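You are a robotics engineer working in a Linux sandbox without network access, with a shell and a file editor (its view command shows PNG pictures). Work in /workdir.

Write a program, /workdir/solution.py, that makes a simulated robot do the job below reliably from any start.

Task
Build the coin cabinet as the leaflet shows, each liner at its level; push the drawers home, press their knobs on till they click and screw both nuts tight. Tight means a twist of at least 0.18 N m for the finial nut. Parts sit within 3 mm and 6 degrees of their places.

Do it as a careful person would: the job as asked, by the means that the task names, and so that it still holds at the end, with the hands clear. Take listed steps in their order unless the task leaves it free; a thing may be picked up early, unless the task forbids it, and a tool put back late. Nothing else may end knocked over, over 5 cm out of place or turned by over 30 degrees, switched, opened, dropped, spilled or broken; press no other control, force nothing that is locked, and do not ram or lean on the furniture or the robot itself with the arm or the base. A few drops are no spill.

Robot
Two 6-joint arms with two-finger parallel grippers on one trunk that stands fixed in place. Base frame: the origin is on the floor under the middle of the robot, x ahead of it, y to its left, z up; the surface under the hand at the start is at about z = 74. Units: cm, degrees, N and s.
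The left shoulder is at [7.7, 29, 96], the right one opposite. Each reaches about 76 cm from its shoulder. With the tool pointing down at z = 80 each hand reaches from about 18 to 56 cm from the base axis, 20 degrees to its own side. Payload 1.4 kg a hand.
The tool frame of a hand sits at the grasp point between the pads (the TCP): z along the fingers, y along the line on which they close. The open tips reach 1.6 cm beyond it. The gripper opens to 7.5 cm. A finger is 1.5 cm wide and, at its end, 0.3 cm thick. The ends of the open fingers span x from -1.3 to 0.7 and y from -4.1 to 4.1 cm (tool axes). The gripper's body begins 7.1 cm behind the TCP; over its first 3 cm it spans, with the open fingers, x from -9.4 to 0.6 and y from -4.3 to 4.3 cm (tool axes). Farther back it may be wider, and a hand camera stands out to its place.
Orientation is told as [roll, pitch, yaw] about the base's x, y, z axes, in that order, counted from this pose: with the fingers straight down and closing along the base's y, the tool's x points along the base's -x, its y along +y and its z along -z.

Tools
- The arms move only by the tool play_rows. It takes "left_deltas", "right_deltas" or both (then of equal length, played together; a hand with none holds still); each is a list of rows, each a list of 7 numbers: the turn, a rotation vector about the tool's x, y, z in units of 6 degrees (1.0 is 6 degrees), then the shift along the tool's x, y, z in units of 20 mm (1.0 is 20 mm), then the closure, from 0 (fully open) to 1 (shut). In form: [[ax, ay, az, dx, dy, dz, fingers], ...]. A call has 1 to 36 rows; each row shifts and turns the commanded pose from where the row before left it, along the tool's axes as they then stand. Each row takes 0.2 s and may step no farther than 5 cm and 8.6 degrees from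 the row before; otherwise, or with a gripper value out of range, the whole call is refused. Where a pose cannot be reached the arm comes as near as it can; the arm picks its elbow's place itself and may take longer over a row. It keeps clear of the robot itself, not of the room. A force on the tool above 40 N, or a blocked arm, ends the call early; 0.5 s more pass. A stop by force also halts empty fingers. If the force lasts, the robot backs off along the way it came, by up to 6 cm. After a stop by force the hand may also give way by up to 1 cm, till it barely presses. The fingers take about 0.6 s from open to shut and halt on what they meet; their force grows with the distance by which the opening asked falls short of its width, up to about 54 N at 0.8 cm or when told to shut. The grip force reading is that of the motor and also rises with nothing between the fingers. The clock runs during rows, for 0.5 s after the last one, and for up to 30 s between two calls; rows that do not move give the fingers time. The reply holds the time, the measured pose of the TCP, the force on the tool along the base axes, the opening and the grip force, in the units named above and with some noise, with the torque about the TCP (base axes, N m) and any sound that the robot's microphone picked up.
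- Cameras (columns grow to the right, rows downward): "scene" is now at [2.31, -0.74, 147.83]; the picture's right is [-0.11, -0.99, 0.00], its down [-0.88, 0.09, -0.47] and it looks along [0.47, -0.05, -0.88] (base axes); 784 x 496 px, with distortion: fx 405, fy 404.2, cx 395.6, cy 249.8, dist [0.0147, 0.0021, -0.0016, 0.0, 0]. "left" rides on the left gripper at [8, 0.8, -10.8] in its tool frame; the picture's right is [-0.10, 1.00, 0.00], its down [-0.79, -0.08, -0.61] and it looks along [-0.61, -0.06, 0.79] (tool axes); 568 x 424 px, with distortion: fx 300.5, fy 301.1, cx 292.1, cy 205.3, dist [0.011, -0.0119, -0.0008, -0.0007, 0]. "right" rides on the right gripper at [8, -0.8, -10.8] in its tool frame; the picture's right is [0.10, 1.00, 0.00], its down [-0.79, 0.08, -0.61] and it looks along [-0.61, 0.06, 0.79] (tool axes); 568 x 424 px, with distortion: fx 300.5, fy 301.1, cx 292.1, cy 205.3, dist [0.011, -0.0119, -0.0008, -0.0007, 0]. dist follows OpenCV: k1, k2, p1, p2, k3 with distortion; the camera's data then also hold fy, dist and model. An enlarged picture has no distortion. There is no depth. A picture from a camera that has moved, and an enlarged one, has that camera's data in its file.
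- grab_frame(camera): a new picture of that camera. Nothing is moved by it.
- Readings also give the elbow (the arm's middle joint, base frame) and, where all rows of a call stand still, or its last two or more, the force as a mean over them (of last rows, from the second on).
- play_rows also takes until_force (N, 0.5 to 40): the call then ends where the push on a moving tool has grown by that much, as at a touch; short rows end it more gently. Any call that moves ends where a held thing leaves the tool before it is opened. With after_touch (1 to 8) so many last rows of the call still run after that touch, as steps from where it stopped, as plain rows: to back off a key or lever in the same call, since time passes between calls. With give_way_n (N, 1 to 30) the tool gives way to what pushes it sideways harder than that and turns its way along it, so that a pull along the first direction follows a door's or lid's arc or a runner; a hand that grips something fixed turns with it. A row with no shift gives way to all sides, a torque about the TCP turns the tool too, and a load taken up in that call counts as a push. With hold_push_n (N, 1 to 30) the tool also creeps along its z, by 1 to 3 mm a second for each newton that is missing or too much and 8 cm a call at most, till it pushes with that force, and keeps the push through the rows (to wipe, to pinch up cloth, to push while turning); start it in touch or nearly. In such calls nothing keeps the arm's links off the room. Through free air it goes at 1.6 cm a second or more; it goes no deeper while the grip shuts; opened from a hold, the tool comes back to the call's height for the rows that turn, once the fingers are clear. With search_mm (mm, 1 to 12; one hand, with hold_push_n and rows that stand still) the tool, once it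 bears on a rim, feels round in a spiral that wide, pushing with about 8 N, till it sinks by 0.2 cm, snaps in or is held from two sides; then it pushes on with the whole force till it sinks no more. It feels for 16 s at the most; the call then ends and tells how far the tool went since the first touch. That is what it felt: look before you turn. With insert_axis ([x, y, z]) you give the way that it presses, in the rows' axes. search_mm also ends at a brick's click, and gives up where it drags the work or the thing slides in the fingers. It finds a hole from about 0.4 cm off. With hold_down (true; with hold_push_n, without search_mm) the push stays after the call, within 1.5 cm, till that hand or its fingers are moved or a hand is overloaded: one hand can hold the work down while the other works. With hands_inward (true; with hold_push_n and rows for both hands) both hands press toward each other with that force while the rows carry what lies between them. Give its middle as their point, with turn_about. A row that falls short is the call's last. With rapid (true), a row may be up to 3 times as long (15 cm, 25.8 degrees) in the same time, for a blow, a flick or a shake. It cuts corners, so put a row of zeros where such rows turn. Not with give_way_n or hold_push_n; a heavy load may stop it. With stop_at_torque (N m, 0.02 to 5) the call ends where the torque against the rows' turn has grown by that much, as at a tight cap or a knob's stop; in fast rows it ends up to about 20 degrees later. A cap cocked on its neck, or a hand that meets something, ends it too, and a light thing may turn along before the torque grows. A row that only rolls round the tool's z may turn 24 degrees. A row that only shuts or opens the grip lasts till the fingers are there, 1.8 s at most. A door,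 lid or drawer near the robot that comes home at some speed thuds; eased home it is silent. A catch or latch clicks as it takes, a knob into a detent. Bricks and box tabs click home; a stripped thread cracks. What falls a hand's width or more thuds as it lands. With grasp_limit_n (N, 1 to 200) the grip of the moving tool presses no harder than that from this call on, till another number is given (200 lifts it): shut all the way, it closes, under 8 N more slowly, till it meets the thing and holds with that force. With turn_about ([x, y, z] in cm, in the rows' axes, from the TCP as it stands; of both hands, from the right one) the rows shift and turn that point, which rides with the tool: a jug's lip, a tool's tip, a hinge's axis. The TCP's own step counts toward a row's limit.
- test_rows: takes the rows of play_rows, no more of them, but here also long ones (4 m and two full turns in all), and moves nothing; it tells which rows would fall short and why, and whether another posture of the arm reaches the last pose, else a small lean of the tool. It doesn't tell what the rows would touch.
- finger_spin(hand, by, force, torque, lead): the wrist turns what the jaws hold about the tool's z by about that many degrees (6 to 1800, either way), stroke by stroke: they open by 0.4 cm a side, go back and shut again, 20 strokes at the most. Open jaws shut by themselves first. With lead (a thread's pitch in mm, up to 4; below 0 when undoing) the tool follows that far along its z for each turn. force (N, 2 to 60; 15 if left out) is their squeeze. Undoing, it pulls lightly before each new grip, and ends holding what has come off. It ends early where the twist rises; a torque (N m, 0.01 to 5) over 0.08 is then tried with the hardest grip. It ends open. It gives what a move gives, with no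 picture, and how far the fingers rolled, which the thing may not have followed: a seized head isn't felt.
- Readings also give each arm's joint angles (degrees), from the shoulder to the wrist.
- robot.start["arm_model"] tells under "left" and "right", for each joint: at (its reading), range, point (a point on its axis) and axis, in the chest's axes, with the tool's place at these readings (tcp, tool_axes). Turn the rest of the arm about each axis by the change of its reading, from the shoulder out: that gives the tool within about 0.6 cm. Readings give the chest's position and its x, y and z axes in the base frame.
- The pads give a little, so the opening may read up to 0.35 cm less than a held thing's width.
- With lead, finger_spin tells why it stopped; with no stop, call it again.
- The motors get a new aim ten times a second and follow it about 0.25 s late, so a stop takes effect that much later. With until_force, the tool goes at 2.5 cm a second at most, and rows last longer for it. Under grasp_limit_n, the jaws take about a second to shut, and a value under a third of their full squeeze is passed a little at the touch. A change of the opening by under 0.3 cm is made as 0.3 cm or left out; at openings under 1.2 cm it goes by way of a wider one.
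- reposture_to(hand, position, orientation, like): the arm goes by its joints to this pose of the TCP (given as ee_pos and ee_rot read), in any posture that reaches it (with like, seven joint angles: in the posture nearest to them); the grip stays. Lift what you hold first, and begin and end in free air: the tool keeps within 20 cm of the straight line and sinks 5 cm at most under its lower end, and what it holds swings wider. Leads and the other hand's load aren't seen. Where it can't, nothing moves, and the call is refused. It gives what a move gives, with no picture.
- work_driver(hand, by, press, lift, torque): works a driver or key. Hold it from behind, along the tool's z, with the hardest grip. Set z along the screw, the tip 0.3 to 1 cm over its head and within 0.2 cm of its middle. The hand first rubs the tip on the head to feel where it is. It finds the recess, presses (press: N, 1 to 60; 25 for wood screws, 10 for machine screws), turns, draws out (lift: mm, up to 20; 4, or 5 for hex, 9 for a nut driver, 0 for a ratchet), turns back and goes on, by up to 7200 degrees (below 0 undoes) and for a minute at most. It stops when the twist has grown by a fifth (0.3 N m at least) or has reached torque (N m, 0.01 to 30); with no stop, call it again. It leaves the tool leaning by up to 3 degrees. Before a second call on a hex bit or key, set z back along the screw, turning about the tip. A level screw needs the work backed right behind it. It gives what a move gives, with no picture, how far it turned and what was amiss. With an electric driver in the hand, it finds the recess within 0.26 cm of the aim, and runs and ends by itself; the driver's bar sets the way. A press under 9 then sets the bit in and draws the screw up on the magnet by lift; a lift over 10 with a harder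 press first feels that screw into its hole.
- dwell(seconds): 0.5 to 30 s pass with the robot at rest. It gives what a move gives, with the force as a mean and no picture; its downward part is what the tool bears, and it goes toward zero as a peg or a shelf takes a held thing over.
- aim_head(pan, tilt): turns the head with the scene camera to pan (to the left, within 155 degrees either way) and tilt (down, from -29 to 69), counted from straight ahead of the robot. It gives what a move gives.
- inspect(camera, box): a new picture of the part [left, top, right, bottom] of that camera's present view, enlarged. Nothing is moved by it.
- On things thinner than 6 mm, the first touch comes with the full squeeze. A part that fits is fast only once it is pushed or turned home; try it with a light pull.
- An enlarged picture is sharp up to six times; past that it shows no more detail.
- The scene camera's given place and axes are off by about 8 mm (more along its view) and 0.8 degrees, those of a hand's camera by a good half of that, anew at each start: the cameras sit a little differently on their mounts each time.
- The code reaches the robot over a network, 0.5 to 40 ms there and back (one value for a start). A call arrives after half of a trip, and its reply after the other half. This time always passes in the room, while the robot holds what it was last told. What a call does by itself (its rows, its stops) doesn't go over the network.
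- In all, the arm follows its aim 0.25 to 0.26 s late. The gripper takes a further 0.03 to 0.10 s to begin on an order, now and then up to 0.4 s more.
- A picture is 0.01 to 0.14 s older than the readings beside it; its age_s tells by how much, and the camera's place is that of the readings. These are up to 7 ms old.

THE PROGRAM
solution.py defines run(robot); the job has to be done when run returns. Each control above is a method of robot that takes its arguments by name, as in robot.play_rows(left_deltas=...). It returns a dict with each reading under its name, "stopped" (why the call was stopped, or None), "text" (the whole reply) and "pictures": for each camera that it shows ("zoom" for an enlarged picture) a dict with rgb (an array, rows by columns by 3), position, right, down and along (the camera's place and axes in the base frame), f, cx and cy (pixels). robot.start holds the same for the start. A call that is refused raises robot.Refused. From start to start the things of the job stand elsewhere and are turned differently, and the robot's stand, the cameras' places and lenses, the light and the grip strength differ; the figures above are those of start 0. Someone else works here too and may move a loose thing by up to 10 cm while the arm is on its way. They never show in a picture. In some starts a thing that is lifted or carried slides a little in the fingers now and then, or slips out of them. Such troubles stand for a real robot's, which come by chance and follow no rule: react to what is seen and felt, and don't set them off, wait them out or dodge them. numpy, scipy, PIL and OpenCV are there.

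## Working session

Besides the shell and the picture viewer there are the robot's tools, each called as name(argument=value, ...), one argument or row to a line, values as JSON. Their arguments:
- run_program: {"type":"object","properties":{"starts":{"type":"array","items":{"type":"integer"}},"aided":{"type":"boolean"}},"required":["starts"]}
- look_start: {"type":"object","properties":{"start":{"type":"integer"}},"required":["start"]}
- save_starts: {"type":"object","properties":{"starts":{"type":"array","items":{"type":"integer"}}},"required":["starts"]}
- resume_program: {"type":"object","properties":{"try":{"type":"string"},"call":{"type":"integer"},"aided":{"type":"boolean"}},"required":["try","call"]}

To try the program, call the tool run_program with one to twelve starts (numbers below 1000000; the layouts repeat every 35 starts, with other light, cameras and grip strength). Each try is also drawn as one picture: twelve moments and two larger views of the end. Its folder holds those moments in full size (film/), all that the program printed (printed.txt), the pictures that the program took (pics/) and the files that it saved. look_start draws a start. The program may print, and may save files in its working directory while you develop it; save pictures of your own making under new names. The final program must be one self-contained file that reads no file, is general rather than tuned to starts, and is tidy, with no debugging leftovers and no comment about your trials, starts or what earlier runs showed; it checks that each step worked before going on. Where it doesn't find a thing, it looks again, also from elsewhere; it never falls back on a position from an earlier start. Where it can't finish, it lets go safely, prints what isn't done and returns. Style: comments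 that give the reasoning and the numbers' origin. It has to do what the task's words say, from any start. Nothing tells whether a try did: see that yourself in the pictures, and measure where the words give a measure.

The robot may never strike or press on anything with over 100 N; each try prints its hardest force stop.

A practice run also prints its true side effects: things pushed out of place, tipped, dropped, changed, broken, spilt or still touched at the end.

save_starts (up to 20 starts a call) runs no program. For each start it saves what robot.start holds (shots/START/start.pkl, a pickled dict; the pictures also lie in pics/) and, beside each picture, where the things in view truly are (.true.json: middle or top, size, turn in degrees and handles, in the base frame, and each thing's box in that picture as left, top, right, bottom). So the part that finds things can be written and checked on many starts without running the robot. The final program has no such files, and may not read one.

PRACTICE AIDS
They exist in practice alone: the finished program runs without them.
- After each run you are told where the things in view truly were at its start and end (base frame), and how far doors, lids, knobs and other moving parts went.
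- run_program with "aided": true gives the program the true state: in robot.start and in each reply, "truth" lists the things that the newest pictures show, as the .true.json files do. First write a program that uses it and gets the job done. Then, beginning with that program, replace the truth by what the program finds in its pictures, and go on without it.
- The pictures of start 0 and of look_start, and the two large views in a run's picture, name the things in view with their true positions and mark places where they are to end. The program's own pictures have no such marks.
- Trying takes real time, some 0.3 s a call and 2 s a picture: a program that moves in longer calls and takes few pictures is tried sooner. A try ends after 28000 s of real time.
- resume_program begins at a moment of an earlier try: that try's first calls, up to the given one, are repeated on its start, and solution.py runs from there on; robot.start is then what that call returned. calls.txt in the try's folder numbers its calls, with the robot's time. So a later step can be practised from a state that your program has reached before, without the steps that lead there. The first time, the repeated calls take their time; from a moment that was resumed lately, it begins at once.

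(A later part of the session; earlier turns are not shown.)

```bash
cd /workdir && cat src/g_arm.py src/h_bench.py
```

```text
# ---------------------------------------------------------------------------
# Driving an arm
# ---------------------------------------------------------------------------
TIPS = ((0, 0, FINGERTIP), (0, 0, -2), (-2, 0, 0))      # points that span the pads


class Trouble(Exception):
    """Something did not go as planned; the step may be tried again."""


def finger_outline():
    """The edges of the open fingers that the hand's own camera sees against the room."""
    s = Shape()
    s.step = 0.1
    inner = [(-3.933, 0, -3), (-2.987, 0, -1.5), (-2.06, 0, 0), (-0.652, 0, 1.6), (0.519, 0, 1.6)]
    outer = [(0.519 + 0.046 * (FINGERTIP - z), y, z) for z, y in
             ((1.6, 0.203), (0.3, 0.412), (-1, 0.557), (-2.3, 0.981), (-3.6, 1.481), (-4.9, 1.949))]
    for hand, chain in itertools.product(both(1), (inner, outer)):
        points = (np.array(chain) + (0, 3.805, 0)) * (1, hand, 1)
            s.edge(a, b)
    return s


def read_pose(reply, name):
    R = Rotation.from_euler('xyz', reply[name + '_ee_rot'], degrees=True).as_matrix()
    return pose(reply[name + '_ee_pos'], R @ np.diag([-1.0, 1, -1]))


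class Arm(Limb):
    # N m for each degree by which a joint is held off its aim, from pressing on the table.
    STIFFNESS = np.array([5.0, 6.0, 5.0, 0.5, 0.32, 0.19])

    def __init__(self, robot, name, side):
        super().__init__(side)
        self.robot, self.name, self.closure = robot, name, 0.0
        self.held = self.grip = None
        self.tool = Body(name + ' hand')
        self.q = self.aim = posture(read_pose(robot.start, name), self.base)[0]
        self.read(robot.start)
        # The camera's true place on the hand shows in where it sees the fingers.
        picture = robot.start['pictures'][name]
        self.camera = Body(name + ' camera', None, inv(read_pose(robot.start, name)) @ camera_pose(picture),
                           spread(0.5, 0.5), self.tool)
        dark = np.clip(picture['rgb'].max(2, keepdims=True), 55, 120).repeat(3, 2)
        fit([View({**picture, 'rgb': dark}, self.camera)], [Body('fingers', finger_outline(), parent=self.tool)],
            [self.camera], [])

    def read(self, reply):
        q = posture(read_pose(reply, self.name), self.base)[0]
        kept = np.r_[np.ones(12), np.full(6, math.exp(-np.abs(q - self.q) @ JOINT_REACH / 40))]
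        self.errors = self.errors * kept
        self.doubt = self.doubt * np.outer(kept, kept) + np.diag((1 - kept ** 2) * np.r_[np.zeros(12), self.DRIFT ** 2])
        self.q, self.opening = q, reply[self.name + '_opening']
        self.force = np.array(reply.get(self.name + '_mean force', reply[self.name + '_wrist_force']))
        self.torque = np.array(reply[self.name + '_torque'])
        self.tool.T = self.forward(q)[1]

    def expect(self):
        """Make ready for a fit: how unsure the hand's pose is. Returns its slopes by the errors."""
        T = self.tool.T = self.forward(self.q)[1]
        J = np.array([gap(self.forward(self.q, self.errors + 1e-4 * e)[1], T) for e in np.eye(18)]).T / 1e-4
        self.doubt[12:, 12:] += np.diag((0.25 * self.DRIFT) ** 2)
        self.tool.cov = J @ self.doubt @ J.T
        return J

    def learn(self, J):
        """Carry the pose that a fit found for the hand over into the errors (a Kalman step)."""
        gain = self.doubt @ J.T @ np.linalg.inv(self.tool.cov)
        self.errors = self.errors + gain @ gap(self.tool.T, self.forward(self.q)[1])
        self.doubt = self.doubt - gain @ (self.tool.cov - self.tool.found_cov) @ gain.T
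        self.tool.T = self.forward(self.q)[1]

    def view(self, points=None):
        """A picture from the hand's camera, enlarged round the points if there are any."""
        if points is None:
            view = self.wide = View(self.robot.grab_frame(camera=self.name)['pictures'][self.name], self.camera)
        else:
            view = enlarged(self.robot, self.name, self.wide, points)
        solids = [corners((-9.4, -4.5, -8.5), (1.1, 4.5, -6.5))]
        for hand, pair in itertools.product(both(1), zip(FINGER, FINGER[1:])):
            solids.append([(x, hand * (self.opening / 2 + y), z) for z, lo, hi, t in pair for x in (lo, hi) for y in (0, t)])
        for solid in solids:
            view.cover(at(self.tool.T, solid))
        view.usable = cv2.erode(view.usable, np.ones((5, 5)))
        view.cover_balls(*self.other.balls())
        return view

    def rows(self, aims):
        T = skeleton(np.vstack([self.aim, aims]), self.base)[1]
        steps = [inv(A) @ B for A, B in zip(T, T[1:])]
        self.aim = np.array(aims[-1])
        return [[float(v) for v in (*np.degrees(rotvec(D)) / 6, *D[:3, 3] / 2, self.closure)] for D in steps]

    def holds(self):
        """Whether the fingers are still as far apart as the held part is wide; the pads give by up to 0.35 cm."""
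        return self.held is not None and self.opening > max(self.grip.width - 0.4, self.grip.width / 3)

    def heed(self, reply):
        """Take in the readings after a move. Returns why it was stopped, if it was."""
        self.read(reply)
        self.other.read(reply)
        if reply['stopped']:
            self.aim = self.q
        return reply['stopped']

    def play(self, aims, **options):
        """Run through the aims, one a row. A stop is trouble, unless the held part has only shifted in the fingers."""
        while len(aims):
            stopped, done = self.heed(self.robot.play_rows(**{self.name + '_deltas': self.rows(aims[:36])}, **options)), 36
            if stopped:
                row = re.search(r'row (\d+).*left the tool', stopped)
                if not (row and self.holds()):
                    raise Trouble(f'the {self.name} arm {stopped}')
                done = int(row[1])
            aims = np.vstack([self.paced([aims[done - 1]], 6), *aims[done:]]) if stopped else aims[done:]

    def paced(self, way, speed, start=None):
        """Aims, one a row, that run from the present aim through the postures at speed (cm/s)."""
        way = np.vstack([self.aim if start is None else start, way])
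        fine = np.vstack([way[:1]] + [np.linspace(a, b, 2 + int(np.abs(b - a).max()))[1:] for a, b in zip(way, way[1:])])
        T = skeleton(fine, self.base)[1]
        shift = np.linalg.norm(np.diff(T[:, :3, 3], axis=0), axis=1)
        angle = np.degrees(Rotation.from_matrix(T[1:, :3, :3] @ np.swapaxes(T[:-1, :3, :3], 1, 2)).magnitude())
        # A row lasts 0.2 s and may turn by 8.6 degrees. The first and last rows are shorter.
        clock = np.r_[0, np.cumsum(np.maximum(shift / (0.2 * speed), angle / min(8, speed)) + 1e-9)]
        for n in itertools.count(1):
            share = np.minimum(1, np.minimum(np.arange(1, n + 1), np.arange(n, 0, -1)) / 2.5)
            if share.sum() >= clock[-1]:
                times = np.cumsum(share) * clock[-1] / share.sum()
                return np.array([np.interp(times, clock, joint) for joint in fine.T]).T

    def follow(self, way, speed=18):
        """Run through the postures in free air, slowing down at each so as not to cut its corner."""
        # At rest in free air a joint stays within its friction of the aim; if not, the aim is misjudged.
        if np.any(np.abs(self.aim - self.q) > (0.7, 0.9, 0.9, 1.5, 1.5, 1.5)):
            self.aim = self.q
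        self.play(np.vstack([self.paced([b], speed, a) for a, b in zip([self.aim, *way], way)]))

    def relax(self):
        """Take the aim back to where the arm is, so that it presses on nothing."""
        self.play(self.paced([self.q], 6))

    def reach(self, poses):
        q, slack = self.backward(np.array(poses))
        if np.min(slack) < -1:
            raise Trouble(f'the {self.name} arm cannot reach there')
        return q

    def slide(self, T, speed=6):
        """Go straight to the pose, keeping the lag by which the arm now trails its aim."""
        self.play(self.paced(self.reach(line(self.tool.T, T)) + self.aim - self.q, speed))

    def miss(self, T, points):
        """How far the worst of the points (in the tool's frame) lies from where T would put it."""
        return np.linalg.norm(at(T, points) - at(self.tool.T, points), axis=1).max()

    def settle(self, T, points=TIPS, within=0.07, tries=6):
        """Creep onto the pose. The joints stick and slip by a millimetre, so this takes a few goes."""
        if self.miss(T, points) > 0.5:
            self.slide(T)
        for _ in range(tries):
            if self.miss(T, points) < within:
                break
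            self.play(self.paced([self.aim + 0.7 * (self.reach(T) - self.q)], 6))

    def lead(self, force, point):
        """By how much the aim has to lead for the hand to exert the force (N) at a point."""
        T, local = self.tool.T, at(inv(self.tool.T), point)
        moves = (at_many(self.forward(self.q + 1e-3 * np.eye(6))[1], local) - at(T, local)) / math.radians(1e-3)
        return moves @ force / 100 / self.STIFFNESS

    def softness(self, direction, point):
        """By how many cm the point gives way for each newton along the direction."""
        ahead = self.forward(self.q + self.lead(direction, point))[1]
        return (at(ahead @ inv(self.tool.T), point) - point) @ direction

    def open_to(self, opening, **options):
        self.closure = float(np.clip(1 - opening / FULL_OPENING, 0, 1))
        self.play([self.aim], **options)


def at_many(T, point):
    return T[:, :3, :3] @ point + T[:, :3, 3]


def enlarged(robot, name, view, points):
    """A new picture of that part of the view in which the points lie."""
    pixels = np.clip(view.project(np.asarray(points))[0], 0, view.size)
    middle, span = (pixels.max(0) + pixels.min(0)) / 2, np.ptp(pixels, axis=0)
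    # Enlarging stays sharp up to six times.
    half = view.size * np.clip((span / view.size).max() + 0.02, 1 / 6, 1) / 2
    middle = np.clip(middle, half, view.size - half)
    box = [int(c) for c in (*(middle - half), *(middle + half))]
    return View(robot.inspect(camera=name, box=box)['pictures']['zoom'], view.camera)
# ---------------------------------------------------------------------------
# The bench: what lies where, kept up to date by looking
# ---------------------------------------------------------------------------
class Part(Body):
    def __init__(self, kind, name=None):
        super().__init__(name or kind, SHAPES[kind])
        self.kind, self.found = kind, False

    @property
    def middle(self):
        return at(self.world, self.shape.corners.mean(0))


def lying(x, y, z, yaw):
    """The pose of a knob that lies on the level z, its pin pointing along yaw."""
    return flat_pose(x, y, z + 0.9, yaw) @ pose((0.55, 0, 0), rot(EY, -90))


def resting(shift, angle):
    """The doubt in the pose of a thing that stands flat on something."""
    return spread((shift, shift, 0.04), (0.3, 0.3, angle))


# The trays have places for these kinds: the tray, then x, y, z and turn on it.
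SIDE_HOLDERS = ('left tray', [(10.0, y, TRAY_HEIGHT, yaw) for y in both(9) for yaw in both(90)])
HOLDERS = {'left side': SIDE_HOLDERS, 'right side': SIDE_HOLDERS, 'back': ('left tray', [(15.2, 0, TRAY_HEIGHT, 0)]),
           'drawer': ('left tray', [(x, y, TRAY_HEIGHT, 0) for x in (-15.5, -3.1) for y in (7.5, -7.5)]),
           'top': ('right tray', [(10.8, 7.2, TOP_REST, 0)]), 'board': ('right tray', [(15.25, -9.54, TRAY_HEIGHT, 0)])}
KNOWN, ON_TABLE = resting(0.1, 0.4), spread((0.1, 0.1, 0.005), (0.03, 0.03, 0.4))
SEEN = 0.7      # the share of its visible outline that a part must show to count as being there


class Bench:
    def __init__(self, robot):
        self.robot = robot
        self.arms = self.left, self.right = Arm(robot, 'left', 1), Arm(robot, 'right', -1)
        self.left.other, self.right.other = self.right, self.left
        self.head, self.wide, self.order = Body('head camera'), None, None
        self.holders, self.homes, self.between, self.views = [], {}, None, []
        self.trays = {kind: Part(kind) for kind in ('left tray', 'right tray')}
        self.plinth, self.back, self.top, self.board = (Part(kind) for kind in ('plinth', 'back', 'top', 'board'))
        self.sides = [Part('left side'), Part('right side')]
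        self.liners = {colour: Part(colour, colour + ' liner') for colour in WELL_RADII}
        self.drawers, self.knobs, self.nuts = ([Part(kind, f'{kind} {i + 1}') for i in range(n)]
                                               for kind, n in (('drawer', 4), ('knob', 4), ('nut', 2)))
        self.parts = [*self.liners.values(), self.top, self.plinth, *self.sides, self.back, *self.drawers,
                      self.board, *self.nuts, *self.knobs]
        # The table, the plate that carries the arms, and the head's mast.
        self.fixtures = {'table': Body('table', slab((0, 120), both(100), (TABLE_Z - 10, TABLE_Z))),
                         'plate': Body('plate', slab((-25, 15.6), both(42), (84, 90.2))),
                         'mast': Body('mast', slab((-10, 7), both(9), (60, 155)))}

    def things(self, *but):
        """All that stands on the table and whose place is known."""
        return [p for p in [*self.trays.values(), *self.parts] if p.found and not any(b in but for b in p.lineage())]

    def obstacles(self, *but):
        return self.things(*but) + list(self.fixtures.values())

    def level_at(self, point):
        """The height of what a thing lies on at this point: a tray or the table."""
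        for tray in self.trays.values():
            if tray.found and np.all(np.abs(at(inv(tray.T), point)[:2]) < tray.shape.hi[0, :2]):
                return TABLE_Z + TRAY_HEIGHT
        return TABLE_Z

    def head_view(self, points=None):
        if points is None:
            picture = self.robot.grab_frame(camera='scene')['pictures']['scene']
            if self.wide is None:
                self.head.T = camera_pose(picture)
            view = self.wide = View(picture, self.head)
        else:
            view = enlarged(self.robot, 'scene', self.wide, points)
        for arm in self.arms:
            view.cover_balls(*arm.balls())
        view.cover(corners((0, -42, 90), (15.9, 42, 90.4)))
        return view

    def overview(self):
        """The whole table, and the part within the arms' reach in twelve enlarged pieces."""
        wide = self.head_view()
        pixels = np.clip(wide.project(corners((17, -56, 75), (72, 58, 88)))[0], 0, wide.size)
        columns, rows = (np.linspace(lo, hi, n + 1) for lo, hi, n in zip(pixels.min(0), pixels.max(0), (4, 3)))
        return Overview([wide] + [self.head_view(wide.on_level(corners(lo, hi), TABLE_Z)) for lo, hi in (
            ((columns[i], rows[j]), (columns[i + 1], rows[j + 1])) for i in range(4) for j in range(3))])

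    def spot(self, part, starts, overview, doubt=(0.4, 4), enough=SEEN):
        """Fit the part from each of the poses and keep the best fit, if it is good enough."""
        others, best = self.things(part), None
        for T in starts:
            part.T, part.cov = T, resting(*doubt)
            outline = at(T, part.shape.corners)
            if len({self.level_at(corner) for corner in outline}) > 1:
                # It may lean on a tray's edge.
                part.cov = spread((doubt[0], doubt[0], 0.35), (2, 2, doubt[1]))
            views = sorted(overview.views[1:] or overview.views, key=lambda v: -v.shows(v.project(outline)[0]).sum())
            views = overview.views[:1] if part in self.trays.values() else views[:2]
            share, count = support(fit(views, [part], [part], others + [part]), [part])
            crowded = any(np.linalg.norm(p.middle - part.middle) < 1.4 + 3 * (p.kind == part.kind == 'drawer') for p in others)
            log('   spot', part.name, part.T[:3, 3], round(yaw_of(part.T)), round(share, 2), count, crowded)  #DBG
            if share > enough and count >= 12 and not crowded and overview.coloured(part):
                # Each sample that finds no edge outweighs three that do.
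                merit = count * (1 - 3 * (1 - share) / share)
                if best is None or merit > best[0]:
                    best = (merit, part.T)
                    part.share = share  #DBG
        part.found = best is not None
        if part.found:
            part.T, part.cov = best[1], part.cov * 0.1 + KNOWN
        return part.found

    def search(self, part, overview, near=None):
        """Look for a flat or upright part: first in its holder, then anywhere."""
        if part.kind in HOLDERS and self.trays[HOLDERS[part.kind][0]].found:
            tray, places = HOLDERS[part.kind]
            starts = [self.trays[tray].T @ flat_pose(*place) for place in places]
            # The drawers are alike and are numbered as they lie; the sides' holders are compared.
            groups = [[T] for T in starts] if part.kind == 'drawer' else [starts]
            if any(self.spot(part, group, overview, (0.15, 1.5)) for group in groups):
                return True
            near = near or (starts[0][:3, 3], 25)
        yaws = np.arange(0, 360 if part.kind in ('top', 'drawer') else 180, 5)
        for count in (4, 12):
            starts = []
            for T in overview.guesses(part.kind, TABLE_Z + 0.4, yaws, count, near):
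                # The guess lies right in the picture; slide it along its ray onto what it stands on.
                face = at(T, FACES[part.kind][0] * EZ)
                rise = self.level_at(at(T, part.shape.corners.mean(0))) - T[2, 3]
                starts.append(shifted(T, (face - overview.eye) * rise / (face - overview.eye)[2]))
            if part.kind in ('left side', 'right side', 'board'):
                starts += [T @ flat_pose(0, 0, 0, 180) for T in starts]
            if self.spot(part, starts, overview):
                return True
        return False

    def search_brass(self, overview):
        """Explain the patches of brass by the nuts and knobs that are still missing."""
        level = TABLE_Z + 1.6
        mask = overview.brass(level, [p for p in self.things() if p not in self.trays.values()])
        holders = [self.trays['right tray'].T @ pose((x, y, TRAY_HEIGHT + 0.68)) for x, y in KNOB_HOLDERS]
        while missing := [p for p in self.nuts + self.knobs if not p.found]:
            _, most, _, (j, i) = cv2.minMaxLoc(cv2.GaussianBlur(mask, (0, 0), 7))
            if most < 0.45:
                return
            ray = np.r_[MAP_CORNER + np.array([i, j]) * MAP_STEP, level] - overview.eye
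            foot = self.level_at(overview.eye + ray)
            x, y, _ = overview.eye + ray * (foot + 1.0 - overview.eye[2]) / ray[2]
            options = [('nut', flat_pose(x, y, foot, 0))] + [('knob', lying(x, y, foot, yaw)) for yaw in range(0, 360, 15)]
            options += [('knob', T) for T in holders if math.hypot(T[0, 3] - x, T[1, 3] - y) < 0.8]
            ranked = []
            for kind, T in options:
                probe = Body(kind, SHAPES[kind], T)
                # Where a holder explains the patch about as well, the knob stands in it.
                ranked.append((overview.explain(mask, level, probe) + 0.04 * (kind == 'knob' and T[2, 2] > 0.9), probe))
            ranked.sort(key=lambda entry: -entry[0])
            best, probe = ranked[0]
            log('  brass', round(x, 1), round(y, 1), [(p.name, '%.2f' % a, p.T[:3, 2].round(1)) for a, p in ranked[:3]])  #DBG
            part = next((p for p in missing if p.kind == probe.name), None)
            starts = [p.T for agreement, p in ranked[:5] if p.name == probe.name and agreement > best - 0.04]
            if part and best > 0.55 and self.spot(part, starts, overview, (0.05, 4), 0.4):
                patch = overview.silhouette(part, level, np.zeros(2), MAP_SIZE)
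                mask[cv2.dilate(patch, np.ones((5, 5))) > 0] = 0
            else:
                cv2.circle(mask, (j, i), 10, 0, -1)

    def calibrate(self, views, seen):
        """The parts' known sizes and levels tell the true height and tilt of the head's camera."""
        self.head.cov = spread((0.01, 0.01, 1.2), (0.8, 0.8, 0.01))
        for part in seen:
            part.cov = part.cov + spread((1.5, 1.5, 0), (0, 0, 1))
        fit(views, seen, [self.head] + seen, seen, [])
        self.head.cov = spread(0.15, 0.1)
        for part in seen:
            part.cov = KNOWN
        log('calibrated', gap(self.head.T, self.head_given) * (1, 1, 1, 57, 57, 57))  #DBG

    def find_trays(self, overview):
        """The trays, which have to be known first. The liners and the top show where the right one is."""
        kit = [*self.liners.values(), self.top]
        for part in kit:
            foot = TABLE_Z + (TOP_REST if part is self.top else TRAY_HEIGHT)
            part.T = overview.guesses(part.kind, foot, np.arange(0, 360 if part is self.top else 180, 5), 1)[0]
            part.cov = spread((0.3, 0.3, 0.3), (0.5, 0.5, 2))
        for views in (overview.views[:1], overview.views[1:]):
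            self.calibrate(views, kit)
        overview = Overview(overview.views)
        near = (np.mean([p.middle for p in kit], 0), 15)
        for tray in reversed(self.trays.values()):
            self.spot(tray, overview.guesses(tray.kind, TABLE_Z, np.arange(-4, 5), 6, near), overview, (0.4, 1), 0.35)
            # The left tray stands level with the right one.
            near = (at(tray.T, (0, 56.5, 0)), 3)
        for tray in self.trays.values():
            self.holders.append(Body('holders', Shape(), parent=tray))
            for lo, hi in zip(tray.shape.lo[1:], tray.shape.hi[1:]):
                self.holders[-1].shape.solid(*zip(lo, hi))
        return overview

    def note_trays(self):
        """Remember where the trays belong. The wall is 35 cm to the right of the right one's middle."""
        self.homes = {tray: tray.T for tray in self.trays.values()}
        left, right = self.homes.values()
        self.between = nudged(left, gap(right, left) / 2)
        self.fixtures['wall'] = Body('wall', slab(both(70), (-60, -34.5), (0, 100)), right)

    def read_leaflet(self, overview):
        quad = sheet_corners(overview.views[0], overview.table)
        if quad is None:
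            return
        right, left = overview.views[0].on_level(quad[2:], TABLE_Z)
        across = unit(left - right)
        T = pose((left + right) / 2, np.c_[np.cross(across, EZ), across, EZ] @ rot(EY, SHEET_LEAN))
        self.fixtures['leaflet'] = Body('leaflet', slab((-0.8, 8), both(SHEET[0] / 2 + 1), (0, SHEET[1] + 1)), T)
        points = overview.eye + 80 * overview.views[0].rays(quad)
        view = self.head_view(points)
        self.order = liner_order(view, view.project(points)[0])

    def faces_front(self, part, plate, view):
        """Whether brass shows at this point of the part's front; None if that face is out of sight."""
        point, eye = at(part.world, [plate]), view.camera.world[:3, 3]
        pixel = view.project(point)[0]
        if unit(eye - point[0]) @ part.world[:3, 0] > -0.12 or hidden(point, eye, self.things(part))[0] or not view.shows(pixel)[0]:
            return None
        spots = view.project(at(part.world, plate + np.linspace(-1.8, 1.8, 19)[:, None] * EY))[0]
        # Mahogany is much redder than it is green; brass is not.
        return np.median(log_colour(view.sample(view.rgb, spots))[..., 0]) < 0.52

    def orient_plinth(self):
        """Turn the plinth's frame so that its brass plate is in front. Returns whether that could be seen."""
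        view = self.head_view(at(self.plinth.T, corners((-7, -9, 0), (7, 9, 2))))
        for _ in range(2):
            brass = self.faces_front(self.plinth, np.array([-6.68, 0, 0.86]), view)
            if not brass:
                self.plinth.T = self.plinth.T @ flat_pose(0, 0, 0, 180)
            if brass is not None:
                return True
        return False

    def survey(self, overview):
        """Check that the loose parts are where they were last seen, and search for those that are not."""
        first = not all(tray.found for tray in self.trays.values())
        if first:
            self.head_given = self.head.T.copy()  #DBG
            overview = self.find_trays(overview)
        if self.order is None:
            self.read_leaflet(overview)
        for part in self.parts:
            if part.found and part.parent is None:
                self.spot(part, [part.T], overview, (0.2, 2), 0.5)
        for part in self.parts:
            if not part.found and part.kind in FACES:
                self.search(part, overview)
        if first:
            self.calibrate(overview.views[1:], self.things())
            self.note_trays()
            overview = Overview(overview.views)
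        self.search_brass(overview)

    def look(self, arms, focus, head=None, close=None):
        """Measure the bodies in focus, a dict of their doubts, and the hands' poses with them.

        head and close are points round which the head's and the hands' cameras add an enlarged picture.
        Returns whether all the bodies were seen about where they were expected.
        """
        self.views = []
        for arm in arms:
            self.views += [arm.view()] + ([] if close is None else [arm.view(close)])
        if head is not None:
            self.views.append(self.head_view(head))
        return self.measure(arms, focus)

    def measure(self, arms, focus, enough=0.5):
        """Lay the shapes over the last pictures one by one, then make one scene of what was matched."""
        dump(self, arms, self.views, focus)  #DBG
        things, middle = self.things(), at(arms[0].tool.T, (-3, 0, 3))
        # The things around steady the hands' poses. What is built into something else moves with it.
        around = [p for p in things if p not in focus and not isinstance(p.shape, Turned)
                  and all(arm in arms or arm.tool not in p.lineage() for arm in self.arms)
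                  and any(v.shows(v.project(at(p.world, p.shape.corners))[0]).any() for v in self.views)]
        around.sort(key=lambda p: box_distance(at(inv(p.world), [middle]), *(b[None] for b in p.shape.bounds))[0, 0])
        seen, tools = list(focus) + around[:7], [arm.tool for arm in arms]
        free = list(dict.fromkeys([*tools, *focus, *(p.lineage()[-1] for p in seen), self.head]))
        slopes = [arm.expect() for arm in arms]
        doubts = {body: body.cov for body in focus}
        for body, doubt in focus.items():
            body.cov = doubt
        start, traces = [b.T for b in free], []
        standing = [p for p in seen if p.lineage()[-1] not in tools]
        for view in self.views:
            eye = view.camera.lineage()[-1]
            searches = [(standing, [eye])] + [([p for p in seen if b in p.lineage()], [
                b] + [t for t in tools if t is not eye and t in b.lineage()]) for b in focus]
            for t in fit([view], seen, free, things, searches):
                t.commit()
                traces.append(t)
        refine(traces, free, start, (40, 15, 6, 3, 2, 2))
        good = all(share > enough and count >= 12 for share, count in [support(traces, g) for g in [seen, *([b] for b in focus)]])
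        log(' look', snap(self.views, seen, things), good, *[f'{a.name} {gap(a.tool.T, T) * (1, 1, 1, 57, 57, 57)}' for a, T in zip(arms, start)], *[f'\n      {b.name} {gap(b.T, start[free.index(b)]) * (1, 1, 1, 57, 57, 57)} ' + ' '.join('%.2f/%d' % support([t for t in traces if t.view is v], [b]) for v in self.views) for b in focus], '|', *['%d' % (100 * support(traces, [p])[0]) for p in around[:7]])  #DBG
        for body, doubt in doubts.items():
            body.cov = doubt if not good else ON_TABLE if body is self.plinth else KNOWN
        if good:
            for arm, J in zip(arms, slopes):
                arm.learn(J)
        else:
            for body, T in zip(free, start):
                body.T = T
        return good
```

```bash
cd /workdir && cat src/i_grips.py src/k_job.py src/y_run.py
```

```text
# ---------------------------------------------------------------------------
# Ways to hold each part, and the choice of arm, grip and, if need be, a place to change grip
# ---------------------------------------------------------------------------
SPARE = 0.4         # the least gap between an opened finger and the part
PANELS = {'left side': 1.2, 'right side': 1.2, 'back': 3.0, 'board': 1.8}    # cm that clear their holders


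class Grip:
    """The tool's pose in a part's frame, the width between the fingers, and how much it is disliked.

    back is how far the hand draws back along its fingers to be well clear of the part.
    """

    def __init__(self, T, width, cost, back=2.8):
        self.T, self.width, self.cost, self.back = T, width, cost, back


def drawn_back(T, distance):
    """One tool pose or many, drawn back along the fingers."""
    return shifted(T, -np.asarray(distance)[..., None] * T[..., :3, 2])


def pinches(tips, across, tilts, width, cost=0.0, down=-EZ):
    """Grips that close along across and reach down to one of the tips, leaning by the tilts."""
    grips = []
    for tip, tilt, y in itertools.product(tips, tilts, (across, -across)):
        z = rot(across, tilt) @ down
        # A leaning finger reaches the tip with its lower corner, 0.72 cm from its middle.
        end = tip + 0.72 * np.clip(tilt / 30, -1, 1) * np.cross(across, z)
        grips.append(Grip(pose(end - FINGERTIP * z, np.c_[np.cross(y, z), y, z]), width, cost + 0.3 * (tilt / 60) ** 2))
    return grips


def grip_table():
    leans = range(-75, 76, 15)
    # A side is held above its upper rail, the drawer's front above the liner.
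    side = pinches([(x, 0, 9.5) for x in (-3.5, -1, 2)], EY, leans, 1.32)
    liner = pinches([(0, 0, 0.85)], EX, leans[1:-1], 0.42)
    table = {
        'left side': side, 'right side': side,
        'back': pinches([(0, y, 9.4) for y in (-3, 0, 3)], EX, leans, 0.5),
        'drawer': [g for y in (-3.7, -2, 0, 2, 3.7) for g in pinches([(0.395, y, 1.15)], EX, leans[1:-1], 0.79, 0.03 * abs(y))]
        + pinches([(9.33, 0, 0.6)], EX, leans[2:-2], 0.48, 0.8)
        + pinches([(x, y, 0.6) for x in (4, 7) for y in both(5.475)], EY, leans[2:-2], 0.51, 0.8),
        'top': pinches([(-0.83, 0, 1.45)], EX, leans[1:-1], 3.86) + pinches([(-0.83, 0, 1.45)], EY, leans[1:-1], 5.92, 0.1),
        'board': pinches([(0, y, 2.3) for y in (-2.5, 0, 2.5)], EX, leans[1:-1], 0.6),
        'nut': pinches([(0, 0, 0.35)], EY, (-60, -45, -30, 0, 30, 45, 60), 2.6),
        'knob': pinches([(-0.62, 0, 1.2)], EY, (-62, -55, -48, -40, -25, 0, 25, 40, 48, 55, 62), 1.8, down=-EX),
        **dict.fromkeys(WELL_RADII, liner)}
    backs = np.arange(2.8, 7, 0.5)
    for kind, grips in table.items():
        def room(grip, opening, distances):
            balls = hand_balls(opening)
            T = np.array([drawn_back(grip.T, d) for d in distances])
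            return clearance(placed(balls, T), balls[:, 3], [Body(kind, SHAPES[kind])])

        # Drop the grips for which the hand would run into the part itself, or takes long to get clear of it.
        table[kind] = []
        for grip in grips:
            clear = room(grip, 0, backs) > 0.7
            if clear.any() and (kind in ('nut', 'knob') or room(grip, grip.width + 2 * SPARE, (0, 1, 2)).min() > 0.1):
                grip.back = backs[clear.argmax()]
                table[kind].append(grip)
    return table


def hooks(kind):
    """Grips that reach forward over the top edge of an upright panel, to pull it along by."""
    lo, hi = SHAPES[kind].bounds
    grips = []
    for y, tilt, lean, roll, facing in itertools.product(
            (-2.5, 0, 2.5), (15, 25, 35), (-40, -20, 0, 20, 40), both(90), (0, 180)):
        R = rot(EZ, facing) @ rot(EY, 180 - tilt) @ rot(EZ, roll) @ rot(EY, lean)
        # The pads meet the panel with their tips on one face and at its top edge on the other.
        width = (hi[0] - lo[0]) / math.cos(math.radians(tilt)) + 1.5 * math.sin(math.radians(tilt))
        grips.append(Grip(pose((0, y, hi[2] - 0.8) - 0.8 * R[:, 2], R), width, tilt / 30 + abs(lean) / 60 + abs(y) / 8))
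    return grips


def pokes():
    """Ways to touch a face that looks along -x with both fingertips, in the frame of the point touched."""
    grips = []
    for dip, heading, roll in itertools.product(range(15, 91, 15), range(-45, 46, 15), range(0, 360, 90)):
        R = rot(EZ, heading) @ rot(EY, 90 + dip) @ rot(EZ, roll)
        tips = corners((-0.8, -0.9, FINGERTIP), (0.65, 0.9, FINGERTIP)) @ R.T
        foremost = tips[tips[:, 0] > tips[:, 0].max() - 0.01].mean(0)
        grips.append(Grip(pose(-foremost, R), 0.5, abs(heading) / 40 + 0.3 * (roll % 180 > 0)))
    return grips


def twins(kind):
    """The turns about its own z after which a part of this kind looks the same."""
    count = 24 if kind in ('nut', 'knob') else 2 if kind == 'back' or kind in WELL_RADII else 1
    return [flat_pose(0, 0, 0, 360 * i / count) for i in range(count)]


class Stop:
    """A pose in which a part is taken or left, the way out of it (cm, base axes), and its cost.

    twin is the turn of the part that it stands for, short how far from home the part is left.
    """

    def __init__(self, T, out, cost=0.0, twin=None, short=0):
        self.T, self.out, self.cost, self.twin, self.short = T, np.asarray(out, float), cost, twin, short


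def ease(arm, stops, grips, bodies=None, most=300):
    """How well the arm can serve each stop with each grip: 0 at best, -inf if not at all.

    Without bodies only the joints are judged. With them, the most promising pairs are also checked
    for room: on the way in with the part, and on the way out with opened fingers.
    """
    T = np.array([s.T for s in stops])[:, None] @ np.array([g.T for g in grips])
    out = np.array([s.out for s in stops])[:, None]
    back = np.array([g.back for g in grips])
    keys = [drawn_back(T, back * k) for k in (0, 0.5, 1)] + [shifted(T, out * k) for k in (0.3, 0.65, 1)]
    q, slack = arm.backward(np.stack(keys, 2))
    slack = np.where(np.abs(np.diff(q[:, :, [2, 1, 0, 3, 4, 5]], axis=2)).max((2, 3)) < 45, slack.min(2), -1)
    score = np.where(slack > 1.5, -3 * np.exp(-slack / 5), -np.inf) - np.array([s.cost for s in stops])[:, None]
    if bodies is None:
        return score
    # Each grip's best stops come first.
    order = np.argsort((np.argsort(np.argsort(-score, 0), 0) - 0.1 * score).ravel())[:most]
    pairs = np.array(np.unravel_index(order[np.isfinite(score.ravel()[order])], score.shape)).T
    checked = np.full(score.shape, -np.inf)
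    widths = np.array([g.width for g in grips])
    for width in set(widths[pairs[:, 1]]):
        i, j = pairs[widths[pairs[:, 1]] == width].T
        room = arm.room(q[i, j].reshape(-1, 6), bodies, width + 2 * SPARE, wary=False).reshape(-1, 6).min(1)
        checked[i, j] = np.where(room > 0.05, score[i, j] - 2 * np.exp(-room / 0.25), -np.inf)
    return checked


def pick_stops(part):
    return [Stop(part.world @ S, PANELS.get(part.kind, 2.0) * EZ, twin=S) for S in twins(part.kind)]


def best_grip(arms, stops, grips, bodies):
    """The arm and the grip that serve all of the stops best."""
    score = np.array([ease(arm, stops, grips, bodies, 600).sum(0) - [g.cost for g in grips] for arm in arms])
    if not np.isfinite(score.max()):
        raise Trouble('no hand reaches there')
    k, j = np.unravel_index(score.argmax(), score.shape)
    log('GRIP', arms[k].name, score.max(), grips[j].T[:3, 3], 'z', grips[j].T[:3, 2], 'x', grips[j].T[:3, 0])  #DBG
    return arms[k], grips[j]


class Move:
    """One carry: the arm, the grip, and the stops at its two ends."""

    def __init__(self, arm, grip, start, end, score):
        self.arm, self.grip, self.start, self.end, self.score = arm, grip, start, end, score


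def best_move(arms, grips, starts, ends, bodies, spots):
    """The best carry from one of the starts to one of the ends, or the first of two by way of a spot.

    The bodies are in the way; spots() lists free places on the table.
    """
    dislike = np.array([g.cost for g in grips])
    take = {arm: ease(arm, starts, grips, bodies) - dislike for arm in arms}
    leave = {arm: ease(arm, ends, grips, bodies) for arm in arms}
    moves = []
    for arm in arms:
        total = take[arm].max(0) + leave[arm].max(0)
        j = total.argmax()
        moves.append(Move(arm, grips[j], starts[take[arm][:, j].argmax()], ends[leave[arm][:, j].argmax()], total[j]))
    # A change of grip costs about as much as a joint right at its limit.
    detour = 3.0
    if max(m.score for m in moves) < -detour - 1 and (places := spots()):
        def totals(stops, obstacles):
            """Per stop the score of the best pair of carries, and the arm and grip of the first."""
            first, second = np.full((2, len(stops), len(arms), len(grips)), -np.inf)
            for k, arm in enumerate(arms):
                before, after = take[arm].max(0), leave[arm].max(0) - dislike
                used = np.flatnonzero(np.isfinite(np.maximum(before, after)))
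                if len(used):
                    there = ease(arm, stops, [grips[j] for j in used], obstacles, 500)
                    first[:, k, used], second[:, k, used] = before[used] + there, after[used] + there
            first, second = first.reshape(len(stops), -1), second.reshape(len(stops), -1)
            return first.max(1) + second.max(1) - detour, first.argmax(1)

        rough = totals(places, None)[0]
        ranked = [places[i] for i in np.argsort(-rough) if np.isfinite(rough[i])]
        for batch in (ranked[:24], ranked[24:120:4], ranked[120::12][:24]):
            if batch:
                total, first = totals(batch, bodies)
                i = total.argmax()
                k, j = divmod(first[i], len(grips))
                moves.append(Move(arms[k], grips[j], starts[take[arms[k]][:, j].argmax()], batch[i], total[i]))
                if total[i] > -detour - 4:
                    break
    move = max(moves, key=lambda m: m.score)
    return move if np.isfinite(move.score) else None
# ---------------------------------------------------------------------------
# The job, in the leaflet's order
# ---------------------------------------------------------------------------
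SITE_X = 43.0       # here both hands reach over the cabinet, and also in front of its lowest drawer
DRAGGED = spread((0.6, 0.6, 0.005), (0.03, 0.03, 2))        # the doubt in a tray that was slid along
LOOSE_FIT = spread((0.08, 0.08, 0.03), (0.4, 0.4, 0.7))     # the play of a part in its seat


class Job(Hands):
    def prepare(self):
        for arm in self.arms:
            self.park(arm)
        self.robot.aim_head(pan=0, tilt=58)
        self.survey(self.overview())
        log('missing', [p.name for p in self.parts if not p.found], self.order)  #DBG
        for arm, tray in zip(self.arms, self.trays.values()):
            self.get_bearings(arm, tray)
            self.park(arm)

    def in_cabinet(self, T):
        return lambda: self.plinth.world @ T

    def site(self):
        """The cabinet's place: midway between the trays, facing the robot and clear of the leaflet."""
        T = self.between
        x = min(SITE_X, self.fixtures['leaflet'].T[0, 3] - 12.5)
        return flat_pose(*at(T, (x - T[0, 3], 0, 0))[:2], TABLE_Z, yaw_of(T))

    def clear(self, zone, but=()):
        """Set the loose parts aside that lie in the zone."""
        for part in self.parts:
            if part.found and part.parent is None and part is not self.plinth and part not in but:
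                balls = skin(part, np.eye(4))
                if clearance(balls[None, :, :3], balls[:, 3], [zone])[0] < 0:
                    log('CLEAR', part.name)  #DBG
                    spots = self.spots(part, [Body('site', slab((-18, 8), both(9.5), (0, 15)), self.site())])
                    self.set_aside(part, spots)

    def set_plinth(self):
        site = self.site()
        self.clear(Body('site', slab(both(7.3), both(9.2), (0, 15)), site))
        for _ in range(5):
            for arm in self.arms:
                self.park(arm)
            seen = self.orient_plinth()
            distance, angle = apart(self.plinth.T, site)[0], wrap(yaw_of(self.plinth.T) - yaw_of(site))
            log('plinth', seen, distance, angle)  #DBG
            if seen and distance < 1.5 and abs(angle) < 5:
                return
            if not seen and abs(angle) > 90:
                self.plinth.T = self.plinth.T @ flat_pose(0, 0, 0, 180)
            # More than a quarter turn would cross the hands, so a larger one is made in two goes.
            self.carry_plinth(site @ flat_pose(0, 0, 0, angle / 2 if seen and abs(angle) > 105 else 0))
        raise Trouble('the plinth does not face the front')

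    def fit_part(self, part, seat, host):
        arm, stop = self.fetch(part, seat)
        self.put(arm, seat, stop, host)

    def fit_side(self, side, y):
        seat = Seat(self.in_cabinet(pose((0, y, SIDE_FOOT))), {self.plinth: NUDGED},
                    (ROD_TIP - SIDE_FOOT, PLINTH_HEIGHT - SIDE_FOOT))
        self.fit_part(side, seat, self.plinth)

    def between_sides(self, x, z):
        """The pose at the height z of the cabinet, midway between the sides as they truly stand."""
        def where():
            left, right = (at(side.T, (x, 0, z - SIDE_FOOT)) for side in self.sides)
            return self.plinth.world @ flat_pose(*(left + right)[:2] / 2, z, math.degrees(math.atan2(right[0] - left[0], 2 * ROD_Y)))
        return where

    def carcass(self):
        return {self.plinth: NUDGED, **dict.fromkeys(self.sides, LOOSE_FIT)}

    def fit_back(self):
        mouth = self.between_sides(4.81, TOP_FOOT)
        drop = TOP_FOOT - PLINTH_HEIGHT
        self.fit_part(self.back, Seat(lambda: mouth() @ pose((0, 0, -drop)), self.carcass(), (drop, drop - 0.53)), self.plinth)

    def fit_liner(self, liner, drawer):
        """Lay the liner in the drawer. If no hand reaches both, the drawer is first set down before the cabinet."""
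        seat = Seat(lambda: drawer.world @ pose(LINER_SEAT), {drawer: NUDGED}, (DRAWER_WALL - LINER_SEAT[2],))
        direct = self.plan(liner, seat.stops(liner.kind), list)
        log('direct', direct and direct.score)  #DBG
        before = self.plinth.T @ pose((-18.5, 0, 0))
        if (direct is None or direct.score < -2.5) and apart(drawer.T, before)[0] > 3:
            spots = self.spots(drawer)
            for spot in spots:
                distance, angle = apart(spot.T, before)
                spot.cost = distance / 5 + angle / 60
            self.set_aside(drawer, sorted(spots, key=lambda s: s.cost)[:30])
        self.fit_part(liner, seat, drawer)

    def fit_drawer(self, drawer, level):
        # It goes in half a centimetre high, to clear the rails' ends, and is let go where the hand has room.
        shorts = (1.5, 2.5, 3.3) if level > PLINTH_HEIGHT else (1.5, 2.5, 3.5, 4.5)
        self.fit_part(drawer, Seat(self.between_sides(DRAWER_FRONT, level + 0.5), self.carcass(), (DRAWER_LENGTH,),
                                   -EX, shorts, sink=0.5), self.plinth)

    def push_home(self, drawer, level):
        """Push on the drawer's front until it is flush with the sides."""
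        seat = Seat(self.between_sides(DRAWER_FRONT, level), self.carcass(), out=-EX)
        for beyond in (0.1, 0.3, 0.6, None):
            log('push home', seat.depth(drawer))  #DBG
            if seat.depth(drawer) < 0.12:
                return
            if beyond is None:
                raise Trouble(f'{drawer.name} does not go home')
            self.push(drawer, (0, 0, 1.3), seat, beyond, spread((0.3, 0.08, 0.04), (0.3, 0.5, 0.7)))

    @contextlib.contextmanager
    def loaded(self, tray):
        """Within this block, what stands on the tray moves with it."""
        riders = [p for p in self.parts if p.found and p.parent is None
                  and np.all(np.abs(at(inv(tray.T), p.middle)[:2]) < tray.shape.hi[0, :2])]
        for part in riders:
            part.attach(tray)
        try:
            yield
        finally:
            for part in riders:
                part.attach(None)

    def draw_near(self, tray, panel):
        """The fingers cannot close square on a panel at the far end of the reach, and askew it would jam
        in its slot. So its tray is first drawn nearer, by the panel."""
        upright = [g for g in self.grips[panel.kind] if g.T[2, 2] < -0.8]
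        for _ in range(3):
            pull = -tray.T[:3, 0]
            distance = next((d for d in range(12) if max(
                ease(arm, [Stop(shifted(s.T, d * pull), s.out) for s in pick_stops(panel)], upright).max()
                for arm in self.arms) > -0.9), 0)
            log('DRAW', distance)  #DBG
            if not distance or np.abs(at(inv(tray.T), panel.middle)[0] - 15.2) > 1:
                return
            pull = (distance + 1.3) * pull
            arm, grip = best_grip(self.arms, [Stop(panel.T, pull)], hooks(panel.kind), self.obstacles(panel))
            self.park(arm.other)
            self.close_on(arm, panel, grip, lambda: panel.T @ grip.T, 12)
            before = arm.tool.T[:3, 3]
            arm.slide(shifted(arm.tool.T, pull), 2.5)
            arm.relax()
            with self.loaded(tray):
                tray.T = shifted(tray.T, (arm.tool.T[:3, 3] - before) * (1, 1, 0))
                arm.open_to(grip.width + 2)
                arm.slide(drawn_back(arm.tool.T, 3.5))
                if not self.look([arm], {tray: DRAGGED}, at(tray.T, tray.shape.corners)):
                    raise Trouble(f'the {tray.name} is not seen')

    def put_back(self, tray):
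        """Push a tray that was drawn near back to its place."""
        for _ in range(3):
            distance = (self.homes[tray] - tray.T)[:3, 3] @ tray.T[:3, 0]
            log('tray off', gap(tray.T, self.homes[tray]) * (1, 1, 1, 57, 57, 57))  #DBG
            if distance < 1.5:
                return
            home = tray.T @ pose((distance, 0, 0))
            with self.loaded(tray):
                self.push(tray, (tray.shape.lo[0, 0], 0, 0.4), Seat(lambda: home, out=-EX), 0, DRAGGED)

    def steps(self):
        steps = [('survey', self.prepare), ('plinth', self.set_plinth),
                 ('draw left', lambda: self.draw_near(self.trays['left tray'], self.back)),
                 ('left side', lambda: self.fit_side(self.sides[0], ROD_Y)),
                 ('right side', lambda: self.fit_side(self.sides[1], -ROD_Y)),
                 ('back', self.fit_back), ('left tray', lambda: self.put_back(self.trays['left tray']))]
        for i, (drawer, level) in enumerate(zip(self.drawers, DRAWER_LEVELS)):
            steps += [(f'liner {i + 1}', lambda i=i, d=drawer: self.fit_liner(self.liners[self.order[i]], d)),
                      (f'drawer {i + 1}', lambda d=drawer, z=level: self.fit_drawer(d, z)),
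                      (f'push {i + 1}', lambda d=drawer, z=level: self.push_home(d, z))]
        return steps
def run(robot):
    job, resume = dev_job(robot)
    for name, step in job.steps():
        if resume and name != resume:
            continue
        resume = None
        checkpoint(job, name)
        if name == STOP:
            return
        try:
            step()
        except Exception:
            log(traceback.format_exc())
            print('failed at', name, traceback.format_exc()[-200:])
            return
    checkpoint(job, 'end')
```

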